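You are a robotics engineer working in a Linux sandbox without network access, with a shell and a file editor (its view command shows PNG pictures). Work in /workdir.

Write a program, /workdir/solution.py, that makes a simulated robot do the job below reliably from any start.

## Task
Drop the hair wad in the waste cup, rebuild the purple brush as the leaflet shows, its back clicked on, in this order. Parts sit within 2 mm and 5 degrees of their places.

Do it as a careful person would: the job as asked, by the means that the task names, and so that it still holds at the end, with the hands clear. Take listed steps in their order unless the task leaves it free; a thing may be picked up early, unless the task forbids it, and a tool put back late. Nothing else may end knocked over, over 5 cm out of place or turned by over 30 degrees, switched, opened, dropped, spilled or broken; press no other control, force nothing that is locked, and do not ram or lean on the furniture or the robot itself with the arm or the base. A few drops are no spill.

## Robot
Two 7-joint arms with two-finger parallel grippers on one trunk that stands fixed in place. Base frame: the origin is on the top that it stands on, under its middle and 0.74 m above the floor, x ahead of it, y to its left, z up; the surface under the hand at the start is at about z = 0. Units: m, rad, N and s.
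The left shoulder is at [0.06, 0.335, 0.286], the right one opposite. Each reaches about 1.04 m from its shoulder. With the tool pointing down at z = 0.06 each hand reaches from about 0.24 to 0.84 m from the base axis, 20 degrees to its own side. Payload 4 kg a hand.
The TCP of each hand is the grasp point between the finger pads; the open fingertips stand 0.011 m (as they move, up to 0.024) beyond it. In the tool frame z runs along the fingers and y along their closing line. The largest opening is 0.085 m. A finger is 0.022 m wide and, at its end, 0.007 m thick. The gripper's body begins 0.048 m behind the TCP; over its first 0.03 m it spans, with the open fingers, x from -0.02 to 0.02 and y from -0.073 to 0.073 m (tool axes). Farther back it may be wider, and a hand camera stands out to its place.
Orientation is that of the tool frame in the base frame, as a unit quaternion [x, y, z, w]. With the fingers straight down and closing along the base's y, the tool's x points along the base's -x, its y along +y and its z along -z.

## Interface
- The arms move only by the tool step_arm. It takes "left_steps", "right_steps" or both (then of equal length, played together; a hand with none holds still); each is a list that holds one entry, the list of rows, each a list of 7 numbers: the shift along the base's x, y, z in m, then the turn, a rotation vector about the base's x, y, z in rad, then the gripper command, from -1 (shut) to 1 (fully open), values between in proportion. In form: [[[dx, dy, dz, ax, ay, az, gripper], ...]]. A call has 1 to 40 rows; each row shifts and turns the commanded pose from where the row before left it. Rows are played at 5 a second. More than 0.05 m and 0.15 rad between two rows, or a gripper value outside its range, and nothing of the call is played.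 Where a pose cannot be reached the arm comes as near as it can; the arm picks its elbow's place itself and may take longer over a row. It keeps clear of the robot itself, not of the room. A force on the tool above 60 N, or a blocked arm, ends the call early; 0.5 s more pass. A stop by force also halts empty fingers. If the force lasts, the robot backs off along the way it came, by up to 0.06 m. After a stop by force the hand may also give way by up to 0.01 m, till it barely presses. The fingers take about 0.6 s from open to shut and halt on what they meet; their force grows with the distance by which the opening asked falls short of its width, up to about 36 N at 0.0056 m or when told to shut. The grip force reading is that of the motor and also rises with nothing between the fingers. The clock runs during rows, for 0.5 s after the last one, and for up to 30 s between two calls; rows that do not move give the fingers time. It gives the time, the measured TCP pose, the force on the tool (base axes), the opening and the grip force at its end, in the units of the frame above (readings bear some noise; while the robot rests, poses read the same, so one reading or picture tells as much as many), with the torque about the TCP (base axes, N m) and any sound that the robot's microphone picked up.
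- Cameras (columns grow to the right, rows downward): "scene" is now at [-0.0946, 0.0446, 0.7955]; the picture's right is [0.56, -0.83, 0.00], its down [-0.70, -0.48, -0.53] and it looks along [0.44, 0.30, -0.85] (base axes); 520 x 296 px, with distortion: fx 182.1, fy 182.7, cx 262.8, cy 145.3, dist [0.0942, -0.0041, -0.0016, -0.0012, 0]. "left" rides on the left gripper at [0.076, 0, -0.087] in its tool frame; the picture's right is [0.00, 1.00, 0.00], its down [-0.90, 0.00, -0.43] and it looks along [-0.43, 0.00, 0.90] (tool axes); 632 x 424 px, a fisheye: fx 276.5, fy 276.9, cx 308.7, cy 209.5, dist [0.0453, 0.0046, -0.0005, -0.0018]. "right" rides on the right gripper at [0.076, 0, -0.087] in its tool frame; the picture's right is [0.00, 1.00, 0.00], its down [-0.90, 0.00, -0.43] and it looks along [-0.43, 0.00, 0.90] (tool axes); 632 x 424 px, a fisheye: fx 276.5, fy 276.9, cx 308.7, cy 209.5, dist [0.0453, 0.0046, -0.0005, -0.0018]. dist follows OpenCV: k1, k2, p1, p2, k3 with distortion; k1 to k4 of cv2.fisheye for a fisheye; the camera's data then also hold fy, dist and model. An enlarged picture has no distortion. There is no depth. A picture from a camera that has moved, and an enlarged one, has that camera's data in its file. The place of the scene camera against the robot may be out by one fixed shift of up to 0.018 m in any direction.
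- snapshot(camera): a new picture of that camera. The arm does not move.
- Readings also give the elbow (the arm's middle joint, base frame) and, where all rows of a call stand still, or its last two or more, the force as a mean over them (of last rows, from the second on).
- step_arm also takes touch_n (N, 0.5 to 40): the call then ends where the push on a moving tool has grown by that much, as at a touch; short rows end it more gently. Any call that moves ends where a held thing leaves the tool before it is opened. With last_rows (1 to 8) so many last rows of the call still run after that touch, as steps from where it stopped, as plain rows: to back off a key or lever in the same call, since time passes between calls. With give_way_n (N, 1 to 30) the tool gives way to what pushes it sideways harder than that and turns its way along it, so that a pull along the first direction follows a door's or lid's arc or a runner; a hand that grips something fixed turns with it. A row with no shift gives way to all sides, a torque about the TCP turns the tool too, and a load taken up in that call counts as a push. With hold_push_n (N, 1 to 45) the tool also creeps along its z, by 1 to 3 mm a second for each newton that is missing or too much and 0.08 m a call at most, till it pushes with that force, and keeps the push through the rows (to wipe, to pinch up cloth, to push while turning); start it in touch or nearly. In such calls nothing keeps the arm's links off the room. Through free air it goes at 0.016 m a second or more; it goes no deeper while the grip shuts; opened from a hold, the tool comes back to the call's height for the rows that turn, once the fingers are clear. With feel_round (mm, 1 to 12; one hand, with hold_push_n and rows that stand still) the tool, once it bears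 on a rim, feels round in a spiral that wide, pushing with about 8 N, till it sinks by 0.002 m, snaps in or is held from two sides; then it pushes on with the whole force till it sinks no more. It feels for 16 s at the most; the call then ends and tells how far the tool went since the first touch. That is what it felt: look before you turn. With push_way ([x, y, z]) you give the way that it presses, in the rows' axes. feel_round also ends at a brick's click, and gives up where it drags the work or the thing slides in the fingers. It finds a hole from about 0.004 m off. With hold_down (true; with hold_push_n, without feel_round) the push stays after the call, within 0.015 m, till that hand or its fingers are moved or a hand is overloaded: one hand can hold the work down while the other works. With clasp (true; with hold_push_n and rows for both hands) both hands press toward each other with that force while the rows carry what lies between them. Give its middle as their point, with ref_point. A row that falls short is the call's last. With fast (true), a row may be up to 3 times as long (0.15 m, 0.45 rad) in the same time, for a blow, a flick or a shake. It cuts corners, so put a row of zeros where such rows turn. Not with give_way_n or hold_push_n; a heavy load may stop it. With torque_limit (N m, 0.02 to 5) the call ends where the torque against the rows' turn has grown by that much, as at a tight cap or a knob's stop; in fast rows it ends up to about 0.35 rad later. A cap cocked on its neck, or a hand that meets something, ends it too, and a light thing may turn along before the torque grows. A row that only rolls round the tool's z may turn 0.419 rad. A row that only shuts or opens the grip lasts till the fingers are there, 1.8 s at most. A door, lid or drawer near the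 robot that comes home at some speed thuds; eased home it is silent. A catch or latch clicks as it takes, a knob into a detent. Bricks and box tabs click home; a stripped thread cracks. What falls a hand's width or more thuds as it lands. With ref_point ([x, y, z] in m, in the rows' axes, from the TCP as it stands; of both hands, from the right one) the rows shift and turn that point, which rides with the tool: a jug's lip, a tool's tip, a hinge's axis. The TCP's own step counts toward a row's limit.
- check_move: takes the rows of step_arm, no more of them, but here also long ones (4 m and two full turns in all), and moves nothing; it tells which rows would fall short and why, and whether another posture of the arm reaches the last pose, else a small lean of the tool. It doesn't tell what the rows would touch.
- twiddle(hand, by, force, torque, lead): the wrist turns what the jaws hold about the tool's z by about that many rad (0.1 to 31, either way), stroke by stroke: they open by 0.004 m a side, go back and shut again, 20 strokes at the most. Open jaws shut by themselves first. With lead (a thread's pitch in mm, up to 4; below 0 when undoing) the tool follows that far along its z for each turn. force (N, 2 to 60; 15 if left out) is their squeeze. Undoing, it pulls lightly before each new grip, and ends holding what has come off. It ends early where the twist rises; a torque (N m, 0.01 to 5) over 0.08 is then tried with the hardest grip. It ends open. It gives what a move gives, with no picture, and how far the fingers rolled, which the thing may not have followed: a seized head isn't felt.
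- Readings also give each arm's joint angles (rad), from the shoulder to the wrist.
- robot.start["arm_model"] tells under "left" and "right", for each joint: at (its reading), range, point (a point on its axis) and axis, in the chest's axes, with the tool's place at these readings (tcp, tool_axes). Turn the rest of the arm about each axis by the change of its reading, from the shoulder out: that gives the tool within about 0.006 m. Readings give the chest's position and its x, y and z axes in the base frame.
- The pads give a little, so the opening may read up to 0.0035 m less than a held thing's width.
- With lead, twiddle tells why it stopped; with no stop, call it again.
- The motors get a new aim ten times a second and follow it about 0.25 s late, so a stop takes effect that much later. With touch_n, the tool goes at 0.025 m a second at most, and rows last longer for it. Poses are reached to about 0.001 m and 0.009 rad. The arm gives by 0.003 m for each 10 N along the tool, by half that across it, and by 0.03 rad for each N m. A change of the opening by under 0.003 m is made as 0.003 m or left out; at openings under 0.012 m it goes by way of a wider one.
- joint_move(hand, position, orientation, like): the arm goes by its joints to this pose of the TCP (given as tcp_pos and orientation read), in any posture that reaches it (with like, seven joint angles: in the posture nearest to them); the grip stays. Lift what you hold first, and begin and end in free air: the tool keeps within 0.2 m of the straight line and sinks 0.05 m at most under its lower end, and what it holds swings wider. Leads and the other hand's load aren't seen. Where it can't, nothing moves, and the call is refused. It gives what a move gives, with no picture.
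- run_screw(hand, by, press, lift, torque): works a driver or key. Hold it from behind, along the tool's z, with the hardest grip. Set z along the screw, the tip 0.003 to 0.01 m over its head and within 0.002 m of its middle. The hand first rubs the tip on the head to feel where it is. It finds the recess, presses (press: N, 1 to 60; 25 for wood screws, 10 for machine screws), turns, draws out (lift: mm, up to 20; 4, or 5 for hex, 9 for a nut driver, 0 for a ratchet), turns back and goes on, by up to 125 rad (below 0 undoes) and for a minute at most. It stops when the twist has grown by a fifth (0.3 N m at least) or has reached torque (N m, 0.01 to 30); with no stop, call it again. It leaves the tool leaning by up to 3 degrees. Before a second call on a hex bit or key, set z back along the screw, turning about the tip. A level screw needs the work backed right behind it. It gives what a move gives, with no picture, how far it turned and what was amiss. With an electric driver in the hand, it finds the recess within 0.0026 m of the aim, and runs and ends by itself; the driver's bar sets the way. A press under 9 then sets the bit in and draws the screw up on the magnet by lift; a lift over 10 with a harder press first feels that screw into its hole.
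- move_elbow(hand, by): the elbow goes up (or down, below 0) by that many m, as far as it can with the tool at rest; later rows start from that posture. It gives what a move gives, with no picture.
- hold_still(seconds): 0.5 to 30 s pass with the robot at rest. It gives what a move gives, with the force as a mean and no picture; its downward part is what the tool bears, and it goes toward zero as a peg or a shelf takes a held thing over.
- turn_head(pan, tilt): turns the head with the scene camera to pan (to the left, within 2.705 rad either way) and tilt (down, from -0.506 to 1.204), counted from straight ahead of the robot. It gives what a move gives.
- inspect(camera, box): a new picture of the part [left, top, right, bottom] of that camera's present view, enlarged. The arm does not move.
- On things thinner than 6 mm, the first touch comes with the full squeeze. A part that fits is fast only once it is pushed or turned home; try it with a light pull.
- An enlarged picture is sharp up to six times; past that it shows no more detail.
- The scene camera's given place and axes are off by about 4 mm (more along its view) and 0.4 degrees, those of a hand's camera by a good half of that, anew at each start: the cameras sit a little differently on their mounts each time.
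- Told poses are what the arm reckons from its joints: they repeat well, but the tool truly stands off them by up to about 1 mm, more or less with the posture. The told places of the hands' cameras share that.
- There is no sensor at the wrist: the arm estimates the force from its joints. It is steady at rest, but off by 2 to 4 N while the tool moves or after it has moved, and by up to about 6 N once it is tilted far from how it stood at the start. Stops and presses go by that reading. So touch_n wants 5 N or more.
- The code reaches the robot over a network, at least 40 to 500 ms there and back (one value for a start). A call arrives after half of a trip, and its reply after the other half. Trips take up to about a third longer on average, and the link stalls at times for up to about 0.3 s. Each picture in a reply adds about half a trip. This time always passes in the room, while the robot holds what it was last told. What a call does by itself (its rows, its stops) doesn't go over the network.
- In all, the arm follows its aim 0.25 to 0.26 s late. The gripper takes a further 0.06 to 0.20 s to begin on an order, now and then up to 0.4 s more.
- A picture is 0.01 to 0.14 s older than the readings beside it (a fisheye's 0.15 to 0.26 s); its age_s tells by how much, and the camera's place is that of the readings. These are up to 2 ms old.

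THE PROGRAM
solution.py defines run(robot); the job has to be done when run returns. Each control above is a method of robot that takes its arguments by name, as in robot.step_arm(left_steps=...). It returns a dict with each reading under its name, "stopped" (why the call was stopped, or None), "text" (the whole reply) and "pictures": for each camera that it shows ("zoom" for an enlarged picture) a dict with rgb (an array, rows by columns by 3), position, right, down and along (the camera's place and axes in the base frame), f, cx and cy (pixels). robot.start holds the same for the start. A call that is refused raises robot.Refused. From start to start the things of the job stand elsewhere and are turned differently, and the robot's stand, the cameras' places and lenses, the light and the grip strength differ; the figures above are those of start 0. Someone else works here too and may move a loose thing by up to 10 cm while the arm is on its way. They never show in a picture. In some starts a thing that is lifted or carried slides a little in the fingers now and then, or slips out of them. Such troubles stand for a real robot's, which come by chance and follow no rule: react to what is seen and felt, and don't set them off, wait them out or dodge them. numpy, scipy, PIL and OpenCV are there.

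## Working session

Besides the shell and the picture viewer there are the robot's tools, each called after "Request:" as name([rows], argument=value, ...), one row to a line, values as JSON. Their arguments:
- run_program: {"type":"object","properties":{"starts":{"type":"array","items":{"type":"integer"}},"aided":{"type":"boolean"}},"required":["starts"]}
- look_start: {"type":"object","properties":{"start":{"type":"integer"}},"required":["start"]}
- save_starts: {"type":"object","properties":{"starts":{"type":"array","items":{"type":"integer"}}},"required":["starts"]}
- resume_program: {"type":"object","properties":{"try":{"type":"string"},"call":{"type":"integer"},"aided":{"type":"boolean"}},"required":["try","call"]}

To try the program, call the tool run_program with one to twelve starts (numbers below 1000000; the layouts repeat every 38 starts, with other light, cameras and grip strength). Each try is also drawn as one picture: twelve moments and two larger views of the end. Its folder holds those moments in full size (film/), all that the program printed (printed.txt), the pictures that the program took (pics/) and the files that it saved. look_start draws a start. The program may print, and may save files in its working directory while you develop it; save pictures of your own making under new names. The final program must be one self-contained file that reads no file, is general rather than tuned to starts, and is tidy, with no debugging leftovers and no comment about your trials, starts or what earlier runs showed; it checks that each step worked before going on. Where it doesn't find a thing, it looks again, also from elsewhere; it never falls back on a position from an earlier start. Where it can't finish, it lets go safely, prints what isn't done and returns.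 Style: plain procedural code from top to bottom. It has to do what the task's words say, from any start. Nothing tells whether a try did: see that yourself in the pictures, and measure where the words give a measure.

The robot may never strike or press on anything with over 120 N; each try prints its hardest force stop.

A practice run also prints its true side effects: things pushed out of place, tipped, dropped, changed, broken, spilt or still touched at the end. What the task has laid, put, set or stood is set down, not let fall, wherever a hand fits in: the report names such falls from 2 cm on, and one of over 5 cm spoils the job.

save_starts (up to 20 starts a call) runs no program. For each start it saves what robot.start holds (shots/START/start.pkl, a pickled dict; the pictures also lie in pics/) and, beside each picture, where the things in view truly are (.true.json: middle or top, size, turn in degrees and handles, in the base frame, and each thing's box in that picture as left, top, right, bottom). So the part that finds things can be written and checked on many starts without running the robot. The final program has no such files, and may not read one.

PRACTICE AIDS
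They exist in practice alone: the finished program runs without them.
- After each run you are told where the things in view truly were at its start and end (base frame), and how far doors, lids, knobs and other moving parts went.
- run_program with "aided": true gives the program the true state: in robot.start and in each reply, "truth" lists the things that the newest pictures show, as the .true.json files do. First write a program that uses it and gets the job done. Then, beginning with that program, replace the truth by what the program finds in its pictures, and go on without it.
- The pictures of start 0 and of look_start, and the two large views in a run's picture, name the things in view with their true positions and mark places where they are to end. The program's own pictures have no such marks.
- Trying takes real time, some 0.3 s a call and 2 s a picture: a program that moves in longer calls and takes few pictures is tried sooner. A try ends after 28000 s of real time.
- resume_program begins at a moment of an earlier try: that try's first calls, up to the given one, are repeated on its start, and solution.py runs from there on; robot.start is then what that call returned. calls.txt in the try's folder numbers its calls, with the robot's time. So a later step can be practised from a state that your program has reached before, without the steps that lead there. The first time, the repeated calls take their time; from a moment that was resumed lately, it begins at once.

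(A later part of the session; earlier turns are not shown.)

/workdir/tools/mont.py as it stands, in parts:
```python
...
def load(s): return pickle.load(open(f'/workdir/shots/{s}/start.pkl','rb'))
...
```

View /workdir/view/m_a.png

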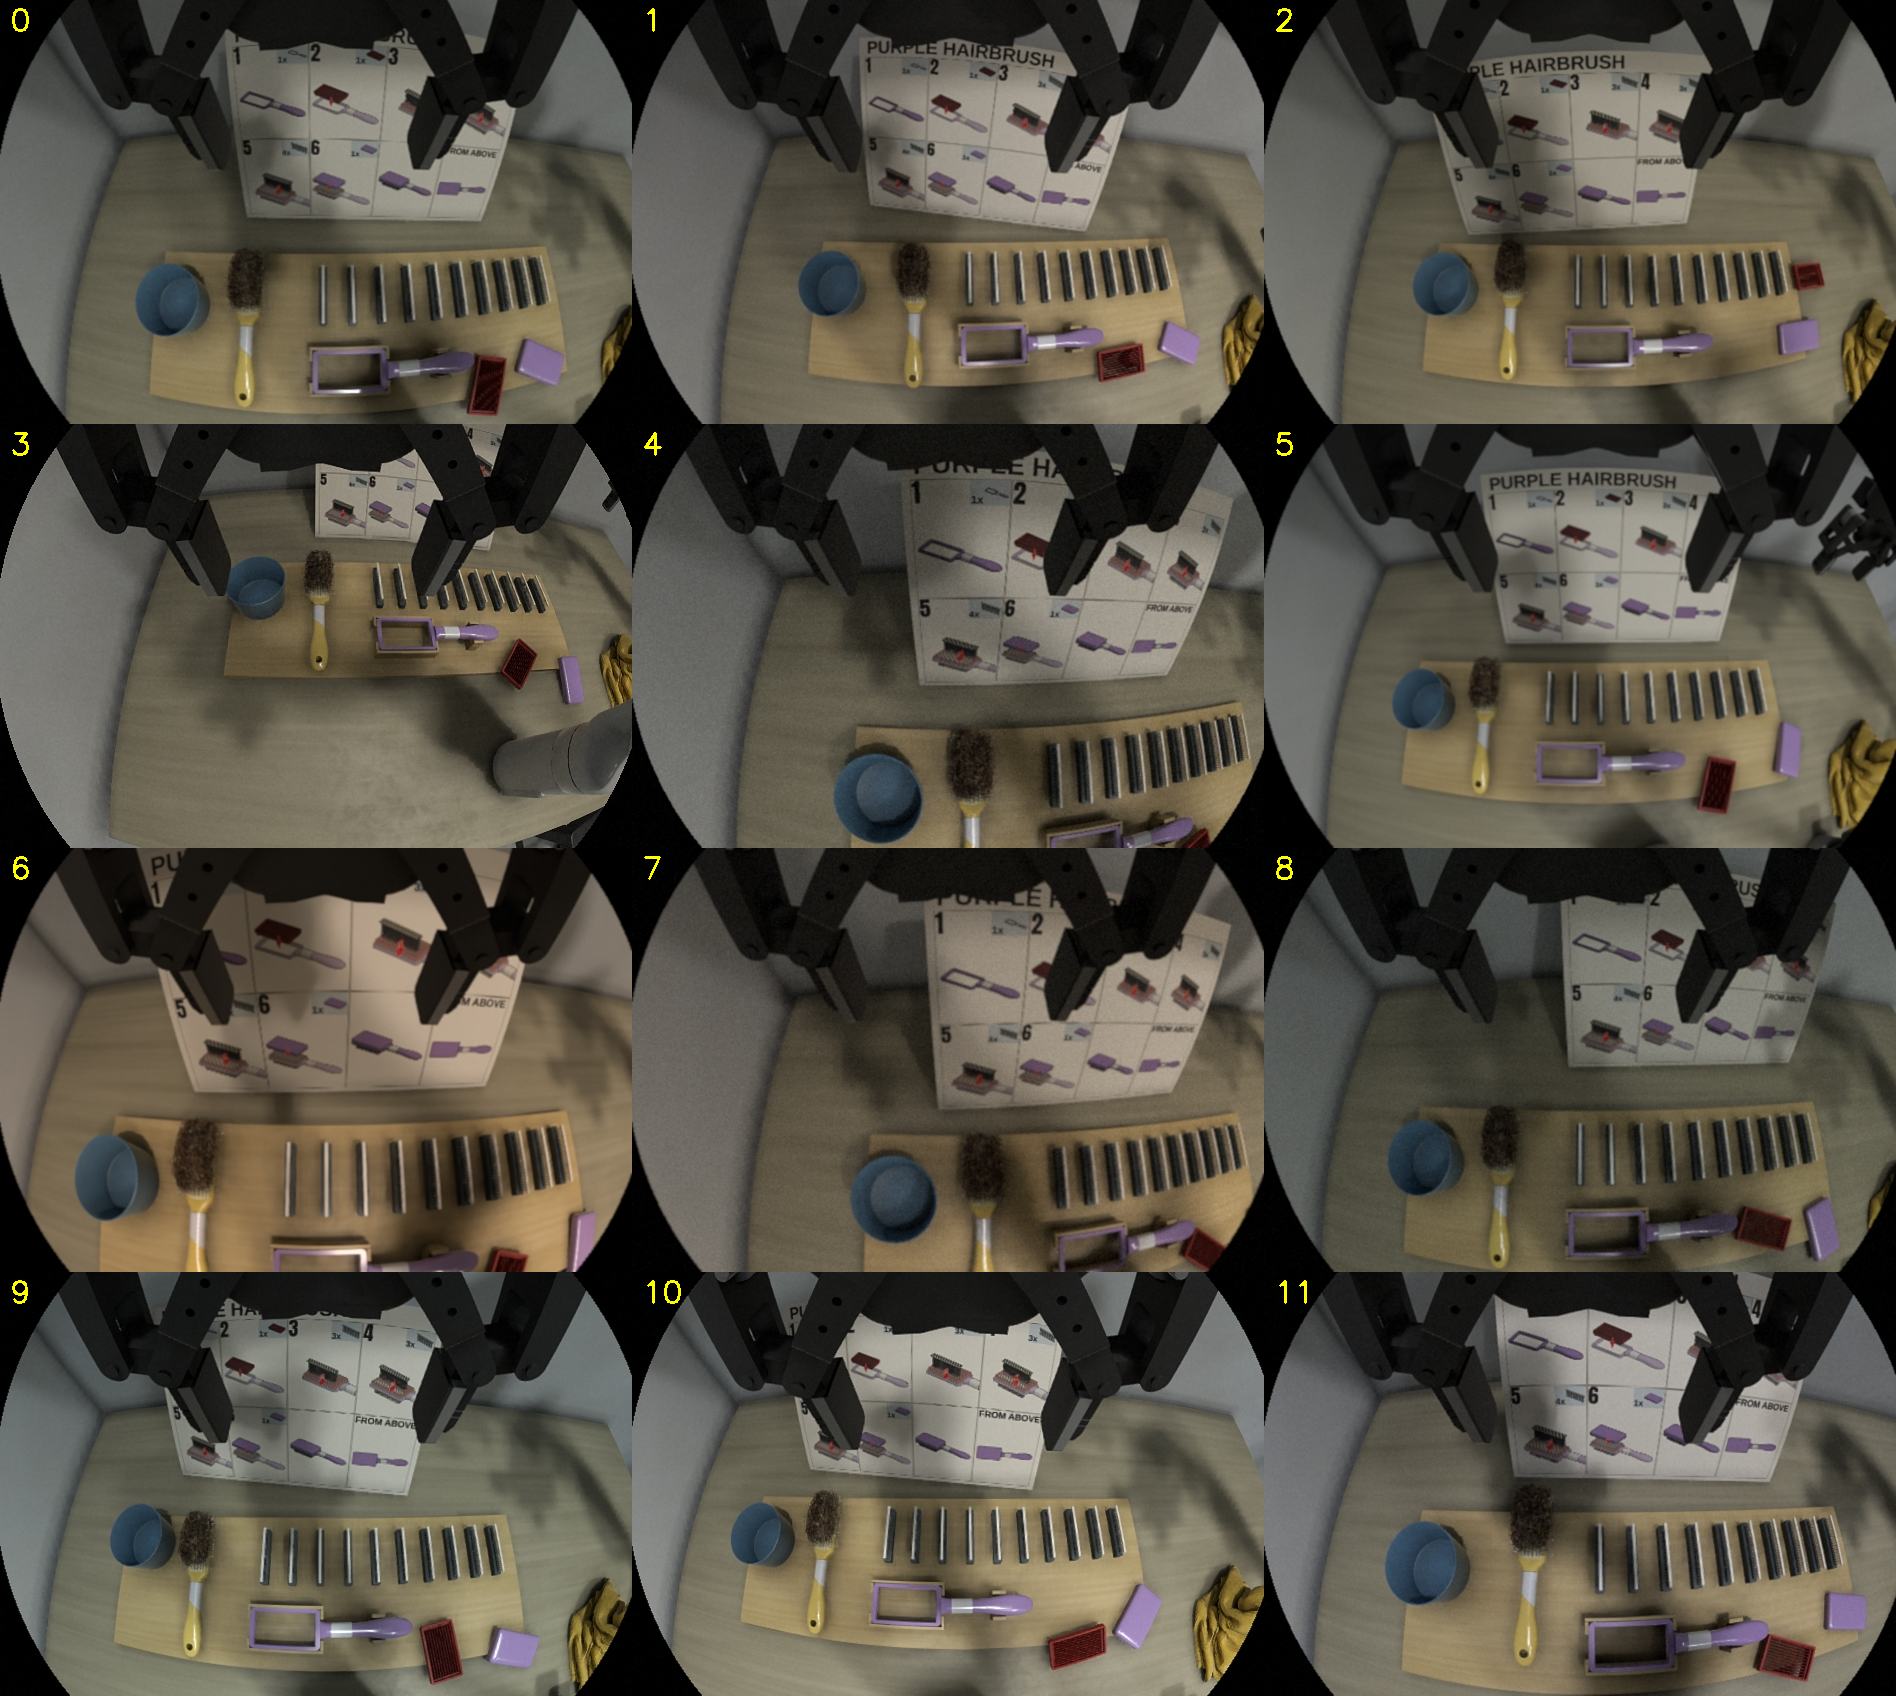

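```bash
cd /workdir; python3 - <<'E'
import json,pickle
for s in range(38):
    T={}
    for c in ('scene','left','right'):
        for t in json.load(open(f'/workdir/shots/{s}/pics/000_{c}.true.json'))['things']:
            T[(t['name'],tuple(t.get('centre',t.get('top',[]))))]=t
    d=pickle.load(open(f'/workdir/shots/{s}/start.pkl','rb'))
    rows=[t for (n,c),t in T.items() if n=='pin row']
    print(s,'L',d['left_tcp_pos'],'R',d['right_tcp_pos'], len(rows),'rows',rows[0]['centre'],rows[-1]['centre'],rows[0]['yaw'],set(tuple(r['size']) for r in rows))
    print('    ',' | '.join(f"{n.split()[-1]} {c} {t.get('yaw')} {t.get('tilt','')}" for (n,c),t in T.items() if n!='pin row'))
    for (n,c),t in T.items():
        if 'size' not in t: print('      ??',t)
E
```

```text
0 L [0.3688, 0.5072, 0.3357] R [0.374, 0.0411, 0.2633] 10 rows [0.352, 0.505, 0.027] [0.352, 0.127, 0.027] 0.0 {(0.082, 0.004, 0.031)}
     wad (0.373, 0.615, 0.051) 0.0 0 | cup (0.33, 0.723, 0.016) -90.0  | cushion (0.198, 0.26, 0.02) 165.0 0 | back (0.211, 0.145, 0.019) -118.0 0 | hairbrush (0.3, 0.615, 0.029) 0.0 0 | leaflet (0.578, 0.422, 0.133) -91.0 0
1 L [0.3808, 0.4803, 0.3823] R [0.3748, 0.0287, 0.2637] 10 rows [0.402, 0.455, 0.027] [0.402, 0.077, 0.027] 0.0 {(0.082, 0.004, 0.031)}
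     wad (0.413, 0.543, 0.051) 0.0 0 | cup (0.38, 0.673, 0.016) -90.0  | cushion (0.243, 0.199, 0.02) -89.0 0 | back (0.251, 0.055, 0.019) -120.0 0 | t-shirt (0.203, -0.185, 0.035) None  | hairbrush (0.34, 0.543, 0.029) 0.0 0
      ?? {'name': 'yellow t-shirt', 'centre': [0.203, -0.185, 0.035], 'corners': [[0.213, -0.298, 0.01], [0.311, -0.244, 0.004], [0.225, -0.095, 0.012], [0.094, -0.115, 0.003]], 'top_z': 0.129, 'own_corners': [[0.123, -0.179, 0.002], [0.202, -0.159, 0.001], [0.221, -0.283, 0.001], [0.143, -0.112, 0.003]], 'lies_open': 0.18, 'neck': [0.296, -0.237, 0.002], 'box': [27, -79, 231, 129]}
2 L [0.3868, 0.5395, 0.3882] R [0.3766, 0.0006, 0.3901] 10 rows [0.402, 0.555, 0.027] [0.402, 0.177, 0.027] 0.0 {(0.082, 0.004, 0.031)}
     wad (0.423, 0.665, 0.051) 0.0 0 | cup (0.38, 0.773, 0.016) -90.0  | cushion (0.389, 0.09, 0.014) 91.0 10 | back (0.275, 0.144, 0.019) -92.0 0 | leaflet (0.598, 0.564, 0.133) -87.0 0 | handle (0.295, 0.455, 0.043) -90.0 0
3 L [0.1731, 0.6607, 0.3493] R [0.4523, 0.0834, 0.2636] 10 rows [0.402, 0.555, 0.027] [0.402, 0.177, 0.027] 0.0 {(0.082, 0.004, 0.031)}
     wad (0.423, 0.665, 0.051) 0.0 0 | cup (0.38, 0.773, 0.016) -90.0  | cushion (0.242, 0.293, 0.02) 136.0 0 | back (0.203, 0.145, 0.015) 0.0 8 | t-shirt (0.203, -0.085, 0.035) None  | hairbrush (0.35, 0.665, 0.029) 0.0 0
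      ?? {'name': 'yellow t-shirt', 'centre': [0.203, -0.085, 0.035], 'corners': [[0.213, -0.198, 0.01], [0.311, -0.144, 0.004], [0.225, 0.005, 0.012], [0.094, -0.015, 0.003]], 'top_z': 0.129, 'own_corners': [[0.123, -0.079, 0.002], [0.202, -0.059, 0.001], [0.221, -0.183, 0.001], [0.143, -0.012, 0.003]], 'lies_open': 0.18, 'neck': [0.296, -0.137, 0.002], 'box': [27, -121, 258, 82]}
4 L [0.4514, 0.6368, 0.3057] R [0.3757, 0.016, 0.3131] 10 rows [0.352, 0.505, 0.027] [0.352, 0.127, 0.027] 0.0 {(0.082, 0.004, 0.031)}
     wad (0.373, 0.615, 0.051) 0.0 0 | cup (0.33, 0.723, 0.016) -90.0  | cushion (0.178, 0.258, 0.02) 28.0 16 | back (0.153, 0.129, 0.015) 159.0 8 | leaflet (0.583, 0.478, 0.133) -89.0 0 | cup (0.33, 0.723, 0.042) -90.0 0
5 L [0.3188, 0.4404, 0.3919] R [0.4503, 0.0908, 0.2628] 10 rows [0.352, 0.505, 0.027] [0.352, 0.127, 0.027] 0.0 {(0.082, 0.004, 0.031)}
     wad (0.373, 0.615, 0.051) 0.0 0 | cup (0.33, 0.723, 0.016) -90.0  | cushion (0.196, 0.231, 0.02) 163.0 0 | back (0.236, 0.068, 0.018) 160.0 14 | handle (0.245, 0.405, 0.043) -90.0 0 | leaflet (0.559, 0.389, 0.133) -90.0 0
6 L [0.419, 0.4654, 0.2636] R [0.3738, 0.0421, 0.3297] 10 rows [0.352, 0.505, 0.027] [0.352, 0.127, 0.027] 0.0 {(0.082, 0.004, 0.031)}
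     wad (0.373, 0.615, 0.051) 0.0 0 | cup (0.33, 0.723, 0.016) -90.0  | cushion (0.194, 0.246, 0.02) 159.0 0 | back (0.207, 0.086, 0.016) 173.0 12 | leaflet (0.563, 0.438, 0.133) -89.0 0 | board (0.3, 0.425, 0.023) -90.0 0
7 L [0.4252, 0.6489, 0.3121] R [0.452, 0.0842, 0.2635] 10 rows [0.352, 0.505, 0.027] [0.352, 0.127, 0.027] 0.0 {(0.082, 0.004, 0.031)}
     wad (0.373, 0.615, 0.051) 0.0 0 | cup (0.33, 0.723, 0.016) -90.0  | cushion (0.189, 0.249, 0.02) -128.0 0 | back (0.202, 0.057, 0.015) -79.0 8 | cup (0.33, 0.723, 0.042) -90.0 0 | hairbrush (0.3, 0.615, 0.029) 0.0 0
8 L [0.384, 0.4953, 0.3236] R [0.372, 0.0565, 0.2634] 10 rows [0.352, 0.505, 0.027] [0.352, 0.127, 0.027] 0.0 {(0.082, 0.004, 0.031)}
     wad (0.373, 0.615, 0.051) 0.0 0 | cup (0.33, 0.723, 0.016) -90.0  | cushion (0.221, 0.234, 0.02) 67.0 0 | back (0.192, 0.109, 0.019) -167.0 0 | hairbrush (0.3, 0.615, 0.029) 0.0 0 | handle (0.245, 0.405, 0.043) -90.0 0
9 L [0.3494, 0.4163, 0.3525] R [0.3736, 0.0455, 0.3195] 10 rows [0.352, 0.505, 0.027] [0.352, 0.127, 0.027] 0.0 {(0.082, 0.004, 0.031)}
     wad (0.373, 0.615, 0.051) 0.0 0 | cup (0.364, 0.713, 0.016) -89.0  | cushion (0.2, 0.241, 0.02) -171.0 0 | back (0.18, 0.103, 0.017) 71.0 11 | handle (0.245, 0.405, 0.043) -90.0 0 | board (0.3, 0.425, 0.023) -90.0 0
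10 L [0.3645, 0.4031, 0.3475] R [0.3713, 0.0629, 0.3356] 10 rows [0.402, 0.505, 0.027] [0.402, 0.127, 0.027] 0.0 {(0.082, 0.004, 0.031)}
     wad (0.423, 0.615, 0.051) 0.0 0 | cup (0.38, 0.723, 0.016) -90.0  | cushion (0.224, 0.217, 0.018) 100.0 23 | back (0.255, 0.1, 0.019) 140.0 0 | handle (0.295, 0.405, 0.043) -90.0 0 | board (0.35, 0.425, 0.023) -90.0 0
11 L [0.4137, 0.4711, 0.2849] R [0.3745, 0.0338, 0.3587] 10 rows [0.402, 0.455, 0.027] [0.402, 0.077, 0.027] 0.0 {(0.082, 0.004, 0.031)}
     wad (0.452, 0.541, 0.051) -2.0 0 | cup (0.38, 0.673, 0.016) -90.0  | cushion (0.244, 0.198, 0.02) 66.0 0 | back (0.285, 0.058, 0.019) -103.0 0 | hairbrush (0.379, 0.543, 0.029) -2.0 0 | leaflet (0.621, 0.369, 0.133) -91.0 0
12 L [0.3304, 0.4315, 0.3934] R [0.3726, 0.0515, 0.3182] 10 rows [0.352, 0.505, 0.027] [0.352, 0.127, 0.027] 0.0 {(0.082, 0.004, 0.031)}
     wad (0.373, 0.615, 0.051) 0.0 0 | cup (0.33, 0.723, 0.016) -90.0  | cushion (0.249, 0.259, 0.02) 79.0 0 | back (0.207, 0.1, 0.019) -51.0 0 | handle (0.245, 0.405, 0.043) -90.0 0 | board (0.3, 0.425, 0.023) -90.0 0
13 L [0.3851, 0.495, 0.3108] R [0.3758, 0.017, 0.2633] 10 rows [0.352, 0.505, 0.027] [0.352, 0.127, 0.027] 0.0 {(0.082, 0.004, 0.031)}
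     wad (0.372, 0.615, 0.051) 0.0 0 | cup (0.33, 0.723, 0.016) -90.0  | cushion (0.245, 0.225, 0.02) 0.0 0 | back (0.148, 0.173, 0.013) 93.0 12 | hairbrush (0.3, 0.615, 0.029) 0.0 0 | board (0.3, 0.425, 0.023) -90.0 0
14 L [0.3985, 0.4565, 0.2936] R [0.452, 0.0834, 0.2633] 10 rows [0.352, 0.505, 0.027] [0.352, 0.127, 0.027] 0.0 {(0.082, 0.004, 0.031)}
     wad (0.373, 0.615, 0.051) 0.0 0 | cup (0.33, 0.723, 0.016) -90.0  | cushion (0.172, 0.245, 0.018) 6.0 15 | back (0.191, 0.114, 0.019) -172.0 0 | leaflet (0.579, 0.38, 0.133) -87.0 0 | handle (0.245, 0.405, 0.043) -90.0 0
15 L [0.4951, 0.5357, 0.3048] R [0.3744, 0.0402, 0.3106] 10 rows [0.352, 0.505, 0.027] [0.352, 0.127, 0.027] 0.0 {(0.082, 0.004, 0.031)}
     wad (0.373, 0.615, 0.051) 0.0 0 | cup (0.33, 0.723, 0.016) -90.0  | cushion (0.154, 0.252, 0.014) 110.0 10 | back (0.241, 0.106, 0.019) -121.0 0 | leaflet (0.572, 0.398, 0.133) -87.0 0 | hairbrush (0.3, 0.615, 0.029) 0.0 0
16 L [0.3998, 0.4829, 0.2871] R [0.3757, 0.0281, 0.3192] 10 rows [0.352, 0.505, 0.027] [0.352, 0.127, 0.027] 0.0 {(0.082, 0.004, 0.031)}
     wad (0.373, 0.615, 0.051) 0.0 0 | cup (0.33, 0.723, 0.016) -90.0  | cushion (0.309, 0.076, 0.02) -14.0 0 | back (0.184, 0.074, 0.015) -118.0 8 | leaflet (0.591, 0.437, 0.133) -88.0 0 | board (0.3, 0.425, 0.023) -90.0 0
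17 L [0.4021, 0.4805, 0.3275] R [0.4511, 0.0889, 0.2634] 10 rows [0.352, 0.505, 0.027] [0.352, 0.127, 0.027] 0.0 {(0.082, 0.004, 0.031)}
     wad (0.373, 0.615, 0.051) 0.0 0 | cup (0.33, 0.723, 0.016) -90.0  | cushion (0.156, 0.194, 0.015) 132.0 10 | back (0.183, 0.053, 0.014) 49.0 8 | leaflet (0.562, 0.323, 0.133) -86.0 0 | hairbrush (0.3, 0.615, 0.029) 0.0 0
18 L [0.3604, 0.4061, 0.3522] R [0.376, 0.0113, 0.3492] 10 rows [0.402, 0.555, 0.027] [0.402, 0.177, 0.027] 0.0 {(0.082, 0.004, 0.031)}
     wad (0.423, 0.665, 0.051) 0.0 0 | cup (0.38, 0.773, 0.016) -90.0  | cushion (0.353, 0.08, 0.01) -86.0 3 | back (0.29, 0.221, 0.019) -136.0 0 | handle (0.295, 0.455, 0.043) -90.0 0 | board (0.35, 0.475, 0.023) -90.0 0
19 L [0.4437, 0.6077, 0.3081] R [0.3721, 0.0525, 0.2632] 10 rows [0.352, 0.505, 0.027] [0.352, 0.127, 0.027] 0.0 {(0.082, 0.004, 0.031)}
     wad (0.373, 0.615, 0.051) 0.0 0 | cup (0.33, 0.723, 0.016) -90.0  | cushion (0.262, 0.026, 0.01) -107.0 4 | back (0.241, 0.166, 0.019) 60.0 0 | hairbrush (0.3, 0.615, 0.029) 0.0 0 | cup (0.33, 0.723, 0.042) -90.0 0
20 L [0.3111, 0.3388, 0.3934] R [0.3709, 0.0631, 0.2633] 10 rows [0.352, 0.505, 0.027] [0.352, 0.127, 0.027] 0.0 {(0.082, 0.004, 0.031)}
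     wad (0.373, 0.615, 0.051) 0.0 0 | cup (0.33, 0.723, 0.016) -90.0  | cushion (0.245, 0.249, 0.02) -4.0 0 | back (0.214, 0.098, 0.019) 96.0 0 | handle (0.245, 0.405, 0.043) -90.0 0 | t-shirt (0.153, -0.135, 0.035) None 
      ?? {'name': 'yellow t-shirt', 'centre': [0.153, -0.135, 0.035], 'corners': [[0.163, -0.248, 0.01], [0.261, -0.194, 0.004], [0.175, -0.045, 0.012], [0.044, -0.065, 0.003]], 'top_z': 0.129, 'own_corners': [[0.073, -0.129, 0.002], [0.152, -0.109, 0.001], [0.171, -0.233, 0.001], [0.093, -0.062, 0.003]], 'lies_open': 0.18, 'neck': [0.246, -0.187, 0.002], 'box': [21, -108, 241, 105]}
21 L [0.3739, 0.3937, 0.3447] R [0.3721, 0.0539, 0.2633] 10 rows [0.402, 0.555, 0.027] [0.402, 0.177, 0.027] 0.0 {(0.082, 0.004, 0.031)}
     wad (0.423, 0.665, 0.051) 0.0 0 | cup (0.38, 0.773, 0.016) -90.0  | cushion (0.269, 0.309, 0.02) -28.0 0 | back (0.238, 0.153, 0.017) 89.0 11 | handle (0.295, 0.455, 0.043) -90.0 0 | t-shirt (0.203, -0.085, 0.035) None 
      ?? {'name': 'yellow t-shirt', 'centre': [0.203, -0.085, 0.035], 'corners': [[0.213, -0.198, 0.01], [0.311, -0.144, 0.004], [0.225, 0.005, 0.012], [0.094, -0.015, 0.003]], 'top_z': 0.129, 'own_corners': [[0.123, -0.079, 0.002], [0.202, -0.059, 0.001], [0.221, -0.183, 0.001], [0.143, -0.012, 0.003]], 'lies_open': 0.18, 'neck': [0.296, -0.137, 0.002], 'box': [83, -78, 278, 121]}
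22 L [0.3698, 0.542, 0.3887] R [0.3715, 0.0663, 0.2918] 10 rows [0.402, 0.455, 0.027] [0.402, 0.077, 0.027] 0.0 {(0.082, 0.004, 0.031)}
     wad (0.446, 0.564, 0.051) 11.0 0 | cup (0.38, 0.673, 0.016) -90.0  | cushion (0.302, 0.148, 0.02) -103.0 0 | back (0.233, 0.029, 0.015) -18.0 11 | hairbrush (0.375, 0.55, 0.029) 11.0 0 | handle (0.295, 0.355, 0.043) -90.0 0
23 L [0.3653, 0.5335, 0.3245] R [0.3742, 0.0323, 0.3204] 10 rows [0.402, 0.555, 0.027] [0.402, 0.177, 0.027] 0.0 {(0.082, 0.004, 0.031)}
     wad (0.423, 0.665, 0.051) 0.0 0 | cup (0.38, 0.773, 0.016) -90.0  | cushion (0.242, 0.275, 0.02) -100.0 0 | back (0.297, 0.111, 0.017) -150.0 11 | handle (0.295, 0.455, 0.043) -90.0 0 | board (0.35, 0.475, 0.023) -90.0 0
24 L [0.431, 0.4727, 0.2638] R [0.3717, 0.0583, 0.3002] 10 rows [0.352, 0.505, 0.027] [0.352, 0.127, 0.027] 0.0 {(0.082, 0.004, 0.031)}
     wad (0.404, 0.618, 0.051) 0.0 0 | cup (0.33, 0.723, 0.016) -90.0  | cushion (0.163, 0.233, 0.017) 155.0 12 | back (0.241, 0.095, 0.019) 116.0 0 | leaflet (0.552, 0.349, 0.133) -85.0 0 | hairbrush (0.331, 0.618, 0.029) 0.0 0
25 L [0.4573, 0.6194, 0.3056] R [0.376, 0.0086, 0.297] 10 rows [0.352, 0.505, 0.027] [0.352, 0.127, 0.027] 0.0 {(0.082, 0.004, 0.031)}
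     wad (0.291, 0.578, 0.051) 179.0 0 | cup (0.33, 0.723, 0.016) -90.0  | cushion (0.164, 0.223, 0.017) 23.0 13 | back (0.202, 0.126, 0.019) -175.0 0 | hairbrush (0.363, 0.576, 0.029) 179.0 0 | cup (0.33, 0.723, 0.042) -90.0 0
26 L [0.4268, 0.6194, 0.3045] R [0.3769, 0.0014, 0.3412] 10 rows [0.402, 0.555, 0.027] [0.402, 0.177, 0.027] 0.0 {(0.082, 0.004, 0.031)}
     wad (0.423, 0.665, 0.051) 0.0 0 | cup (0.38, 0.773, 0.016) -90.0  | cushion (0.303, 0.302, 0.02) 71.0 0 | back (0.219, 0.141, 0.015) -173.0 8 | hairbrush (0.35, 0.665, 0.029) 0.0 0 | leaflet (0.594, 0.509, 0.133) -87.0 0
27 L [0.397, 0.4858, 0.3188] R [0.3751, 0.0273, 0.3362] 10 rows [0.402, 0.405, 0.027] [0.402, 0.027, 0.027] 0.0 {(0.082, 0.004, 0.031)}
     wad (0.423, 0.515, 0.051) 0.0 0 | cup (0.38, 0.623, 0.016) -90.0  | cushion (0.223, 0.155, 0.018) 160.0 15 | back (0.221, -0.027, 0.013) 144.0 12 | hairbrush (0.35, 0.515, 0.029) 0.0 0 | cup (0.38, 0.623, 0.042) -90.0 0
28 L [0.4059, 0.4417, 0.3321] R [0.3762, 0.0148, 0.2915] 10 rows [0.402, 0.555, 0.027] [0.402, 0.177, 0.027] 0.0 {(0.082, 0.004, 0.031)}
     wad (0.423, 0.665, 0.051) 0.0 0 | cup (0.38, 0.773, 0.016) -90.0  | cushion (0.246, 0.275, 0.02) 14.0 0 | back (0.207, 0.153, 0.015) -21.0 8 | handle (0.295, 0.455, 0.043) -90.0 0 | leaflet (0.604, 0.49, 0.133) -95.0 0
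29 L [0.3713, 0.5498, 0.3315] R [0.4523, 0.0824, 0.3264] 10 rows [0.352, 0.505, 0.027] [0.352, 0.127, 0.027] 0.0 {(0.082, 0.004, 0.031)}
     wad (0.373, 0.615, 0.051) 0.0 0 | cup (0.33, 0.723, 0.016) -90.0  | cushion (0.194, 0.238, 0.02) -63.0 0 | back (0.207, 0.103, 0.019) -20.0 0 | hairbrush (0.3, 0.615, 0.029) 0.0 0 | cup (0.33, 0.723, 0.042) -90.0 0
30 L [0.4273, 0.5034, 0.3041] R [0.3744, 0.0352, 0.2969] 10 rows [0.402, 0.555, 0.027] [0.402, 0.177, 0.027] 0.0 {(0.082, 0.004, 0.031)}
     wad (0.423, 0.665, 0.051) 0.0 0 | cup (0.38, 0.773, 0.016) -90.0  | cushion (0.305, 0.248, 0.02) -116.0 0 | back (0.247, 0.122, 0.016) -85.0 9 | leaflet (0.619, 0.431, 0.133) -89.0 0 | handle (0.295, 0.455, 0.043) -90.0 0
31 L [0.4817, 0.5308, 0.3157] R [0.3757, 0.0151, 0.2914] 10 rows [0.402, 0.405, 0.027] [0.402, 0.027, 0.027] 0.0 {(0.082, 0.004, 0.031)}
     wad (0.423, 0.515, 0.051) 0.0 0 | cup (0.38, 0.623, 0.016) -90.0  | cushion (0.26, 0.128, 0.02) 161.0 0 | back (0.28, 0.029, 0.019) -165.0 0 | leaflet (0.64, 0.444, 0.133) -90.0 0 | hairbrush (0.35, 0.515, 0.029) 0.0 0
32 L [0.3897, 0.5184, 0.3266] R [0.3764, 0.0085, 0.3188] 10 rows [0.352, 0.505, 0.027] [0.352, 0.127, 0.027] 0.0 {(0.082, 0.004, 0.031)}
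     wad (0.373, 0.615, 0.051) 0.0 0 | cup (0.33, 0.723, 0.016) -90.0  | cushion (0.218, 0.237, 0.02) 144.0 0 | back (0.189, 0.052, 0.015) 93.0 8 | leaflet (0.574, 0.482, 0.133) -85.0 0 | hairbrush (0.3, 0.615, 0.029) 0.0 0
33 L [0.3959, 0.6015, 0.3169] R [0.3696, 0.0689, 0.3306] 10 rows [0.352, 0.505, 0.027] [0.352, 0.127, 0.027] 0.0 {(0.082, 0.004, 0.031)}
     wad (0.373, 0.615, 0.051) 0.0 0 | cup (0.33, 0.723, 0.016) -90.0  | cushion (0.162, 0.227, 0.016) 171.0 13 | back (0.172, 0.117, 0.016) -52.0 11 | hairbrush (0.3, 0.615, 0.029) 0.0 0 | cup (0.33, 0.723, 0.042) -90.0 0
34 L [0.3942, 0.4346, 0.2958] R [0.3762, 0.0085, 0.2912] 10 rows [0.352, 0.505, 0.027] [0.352, 0.127, 0.027] 0.0 {(0.082, 0.004, 0.031)}
     wad (0.372, 0.615, 0.051) 0.0 0 | cup (0.33, 0.723, 0.016) -90.0  | cushion (0.181, 0.245, 0.02) -80.0 0 | back (0.218, 0.121, 0.019) 102.0 0 | leaflet (0.568, 0.393, 0.133) -98.0 0 | handle (0.245, 0.405, 0.043) -90.0 0
35 L [0.3602, 0.4072, 0.3496] R [0.4524, 0.0784, 0.3189] 10 rows [0.402, 0.555, 0.027] [0.402, 0.177, 0.027] 0.0 {(0.082, 0.004, 0.031)}
     wad (0.423, 0.665, 0.051) 0.0 0 | cup (0.38, 0.773, 0.016) -90.0  | cushion (0.381, 0.085, 0.014) 71.0 9 | back (0.261, 0.186, 0.019) 167.0 0 | handle (0.295, 0.455, 0.043) -90.0 0 | board (0.35, 0.475, 0.023) -90.0 0
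36 L [0.3296, 0.4324, 0.3933] R [0.3761, -0.0005, 0.3017] 10 rows [0.352, 0.505, 0.027] [0.352, 0.127, 0.027] 0.0 {(0.082, 0.004, 0.031)}
     wad (0.373, 0.615, 0.051) 0.0 0 | cup (0.33, 0.723, 0.016) -90.0  | cushion (0.245, 0.225, 0.02) 0.0 0 | back (0.145, 0.145, 0.015) -18.0 8 | handle (0.245, 0.405, 0.043) -90.0 0 | t-shirt (0.153, -0.135, 0.035) None 
      ?? {'name': 'yellow t-shirt', 'centre': [0.153, -0.135, 0.035], 'corners': [[0.163, -0.248, 0.01], [0.261, -0.194, 0.004], [0.175, -0.045, 0.012], [0.044, -0.065, 0.003]], 'top_z': 0.129, 'own_corners': [[0.073, -0.129, 0.002], [0.152, -0.109, 0.001], [0.171, -0.233, 0.001], [0.093, -0.062, 0.003]], 'lies_open': 0.18, 'neck': [0.246, -0.187, 0.002], 'box': [100, -99, 283, 81]}
37 L [0.48, 0.582, 0.3043] R [0.3688, 0.0741, 0.3208] 10 rows [0.352, 0.505, 0.027] [0.352, 0.127, 0.027] 0.0 {(0.082, 0.004, 0.031)}
     wad (0.373, 0.615, 0.051) 0.0 0 | cup (0.402, 0.71, 0.016) 91.0  | cushion (0.176, 0.207, 0.019) 178.0 17 | back (0.211, 0.089, 0.019) -49.0 0 | leaflet (0.584, 0.426, 0.133) -94.0 0 | cup (0.402, 0.71, 0.042) 91.0 0
```

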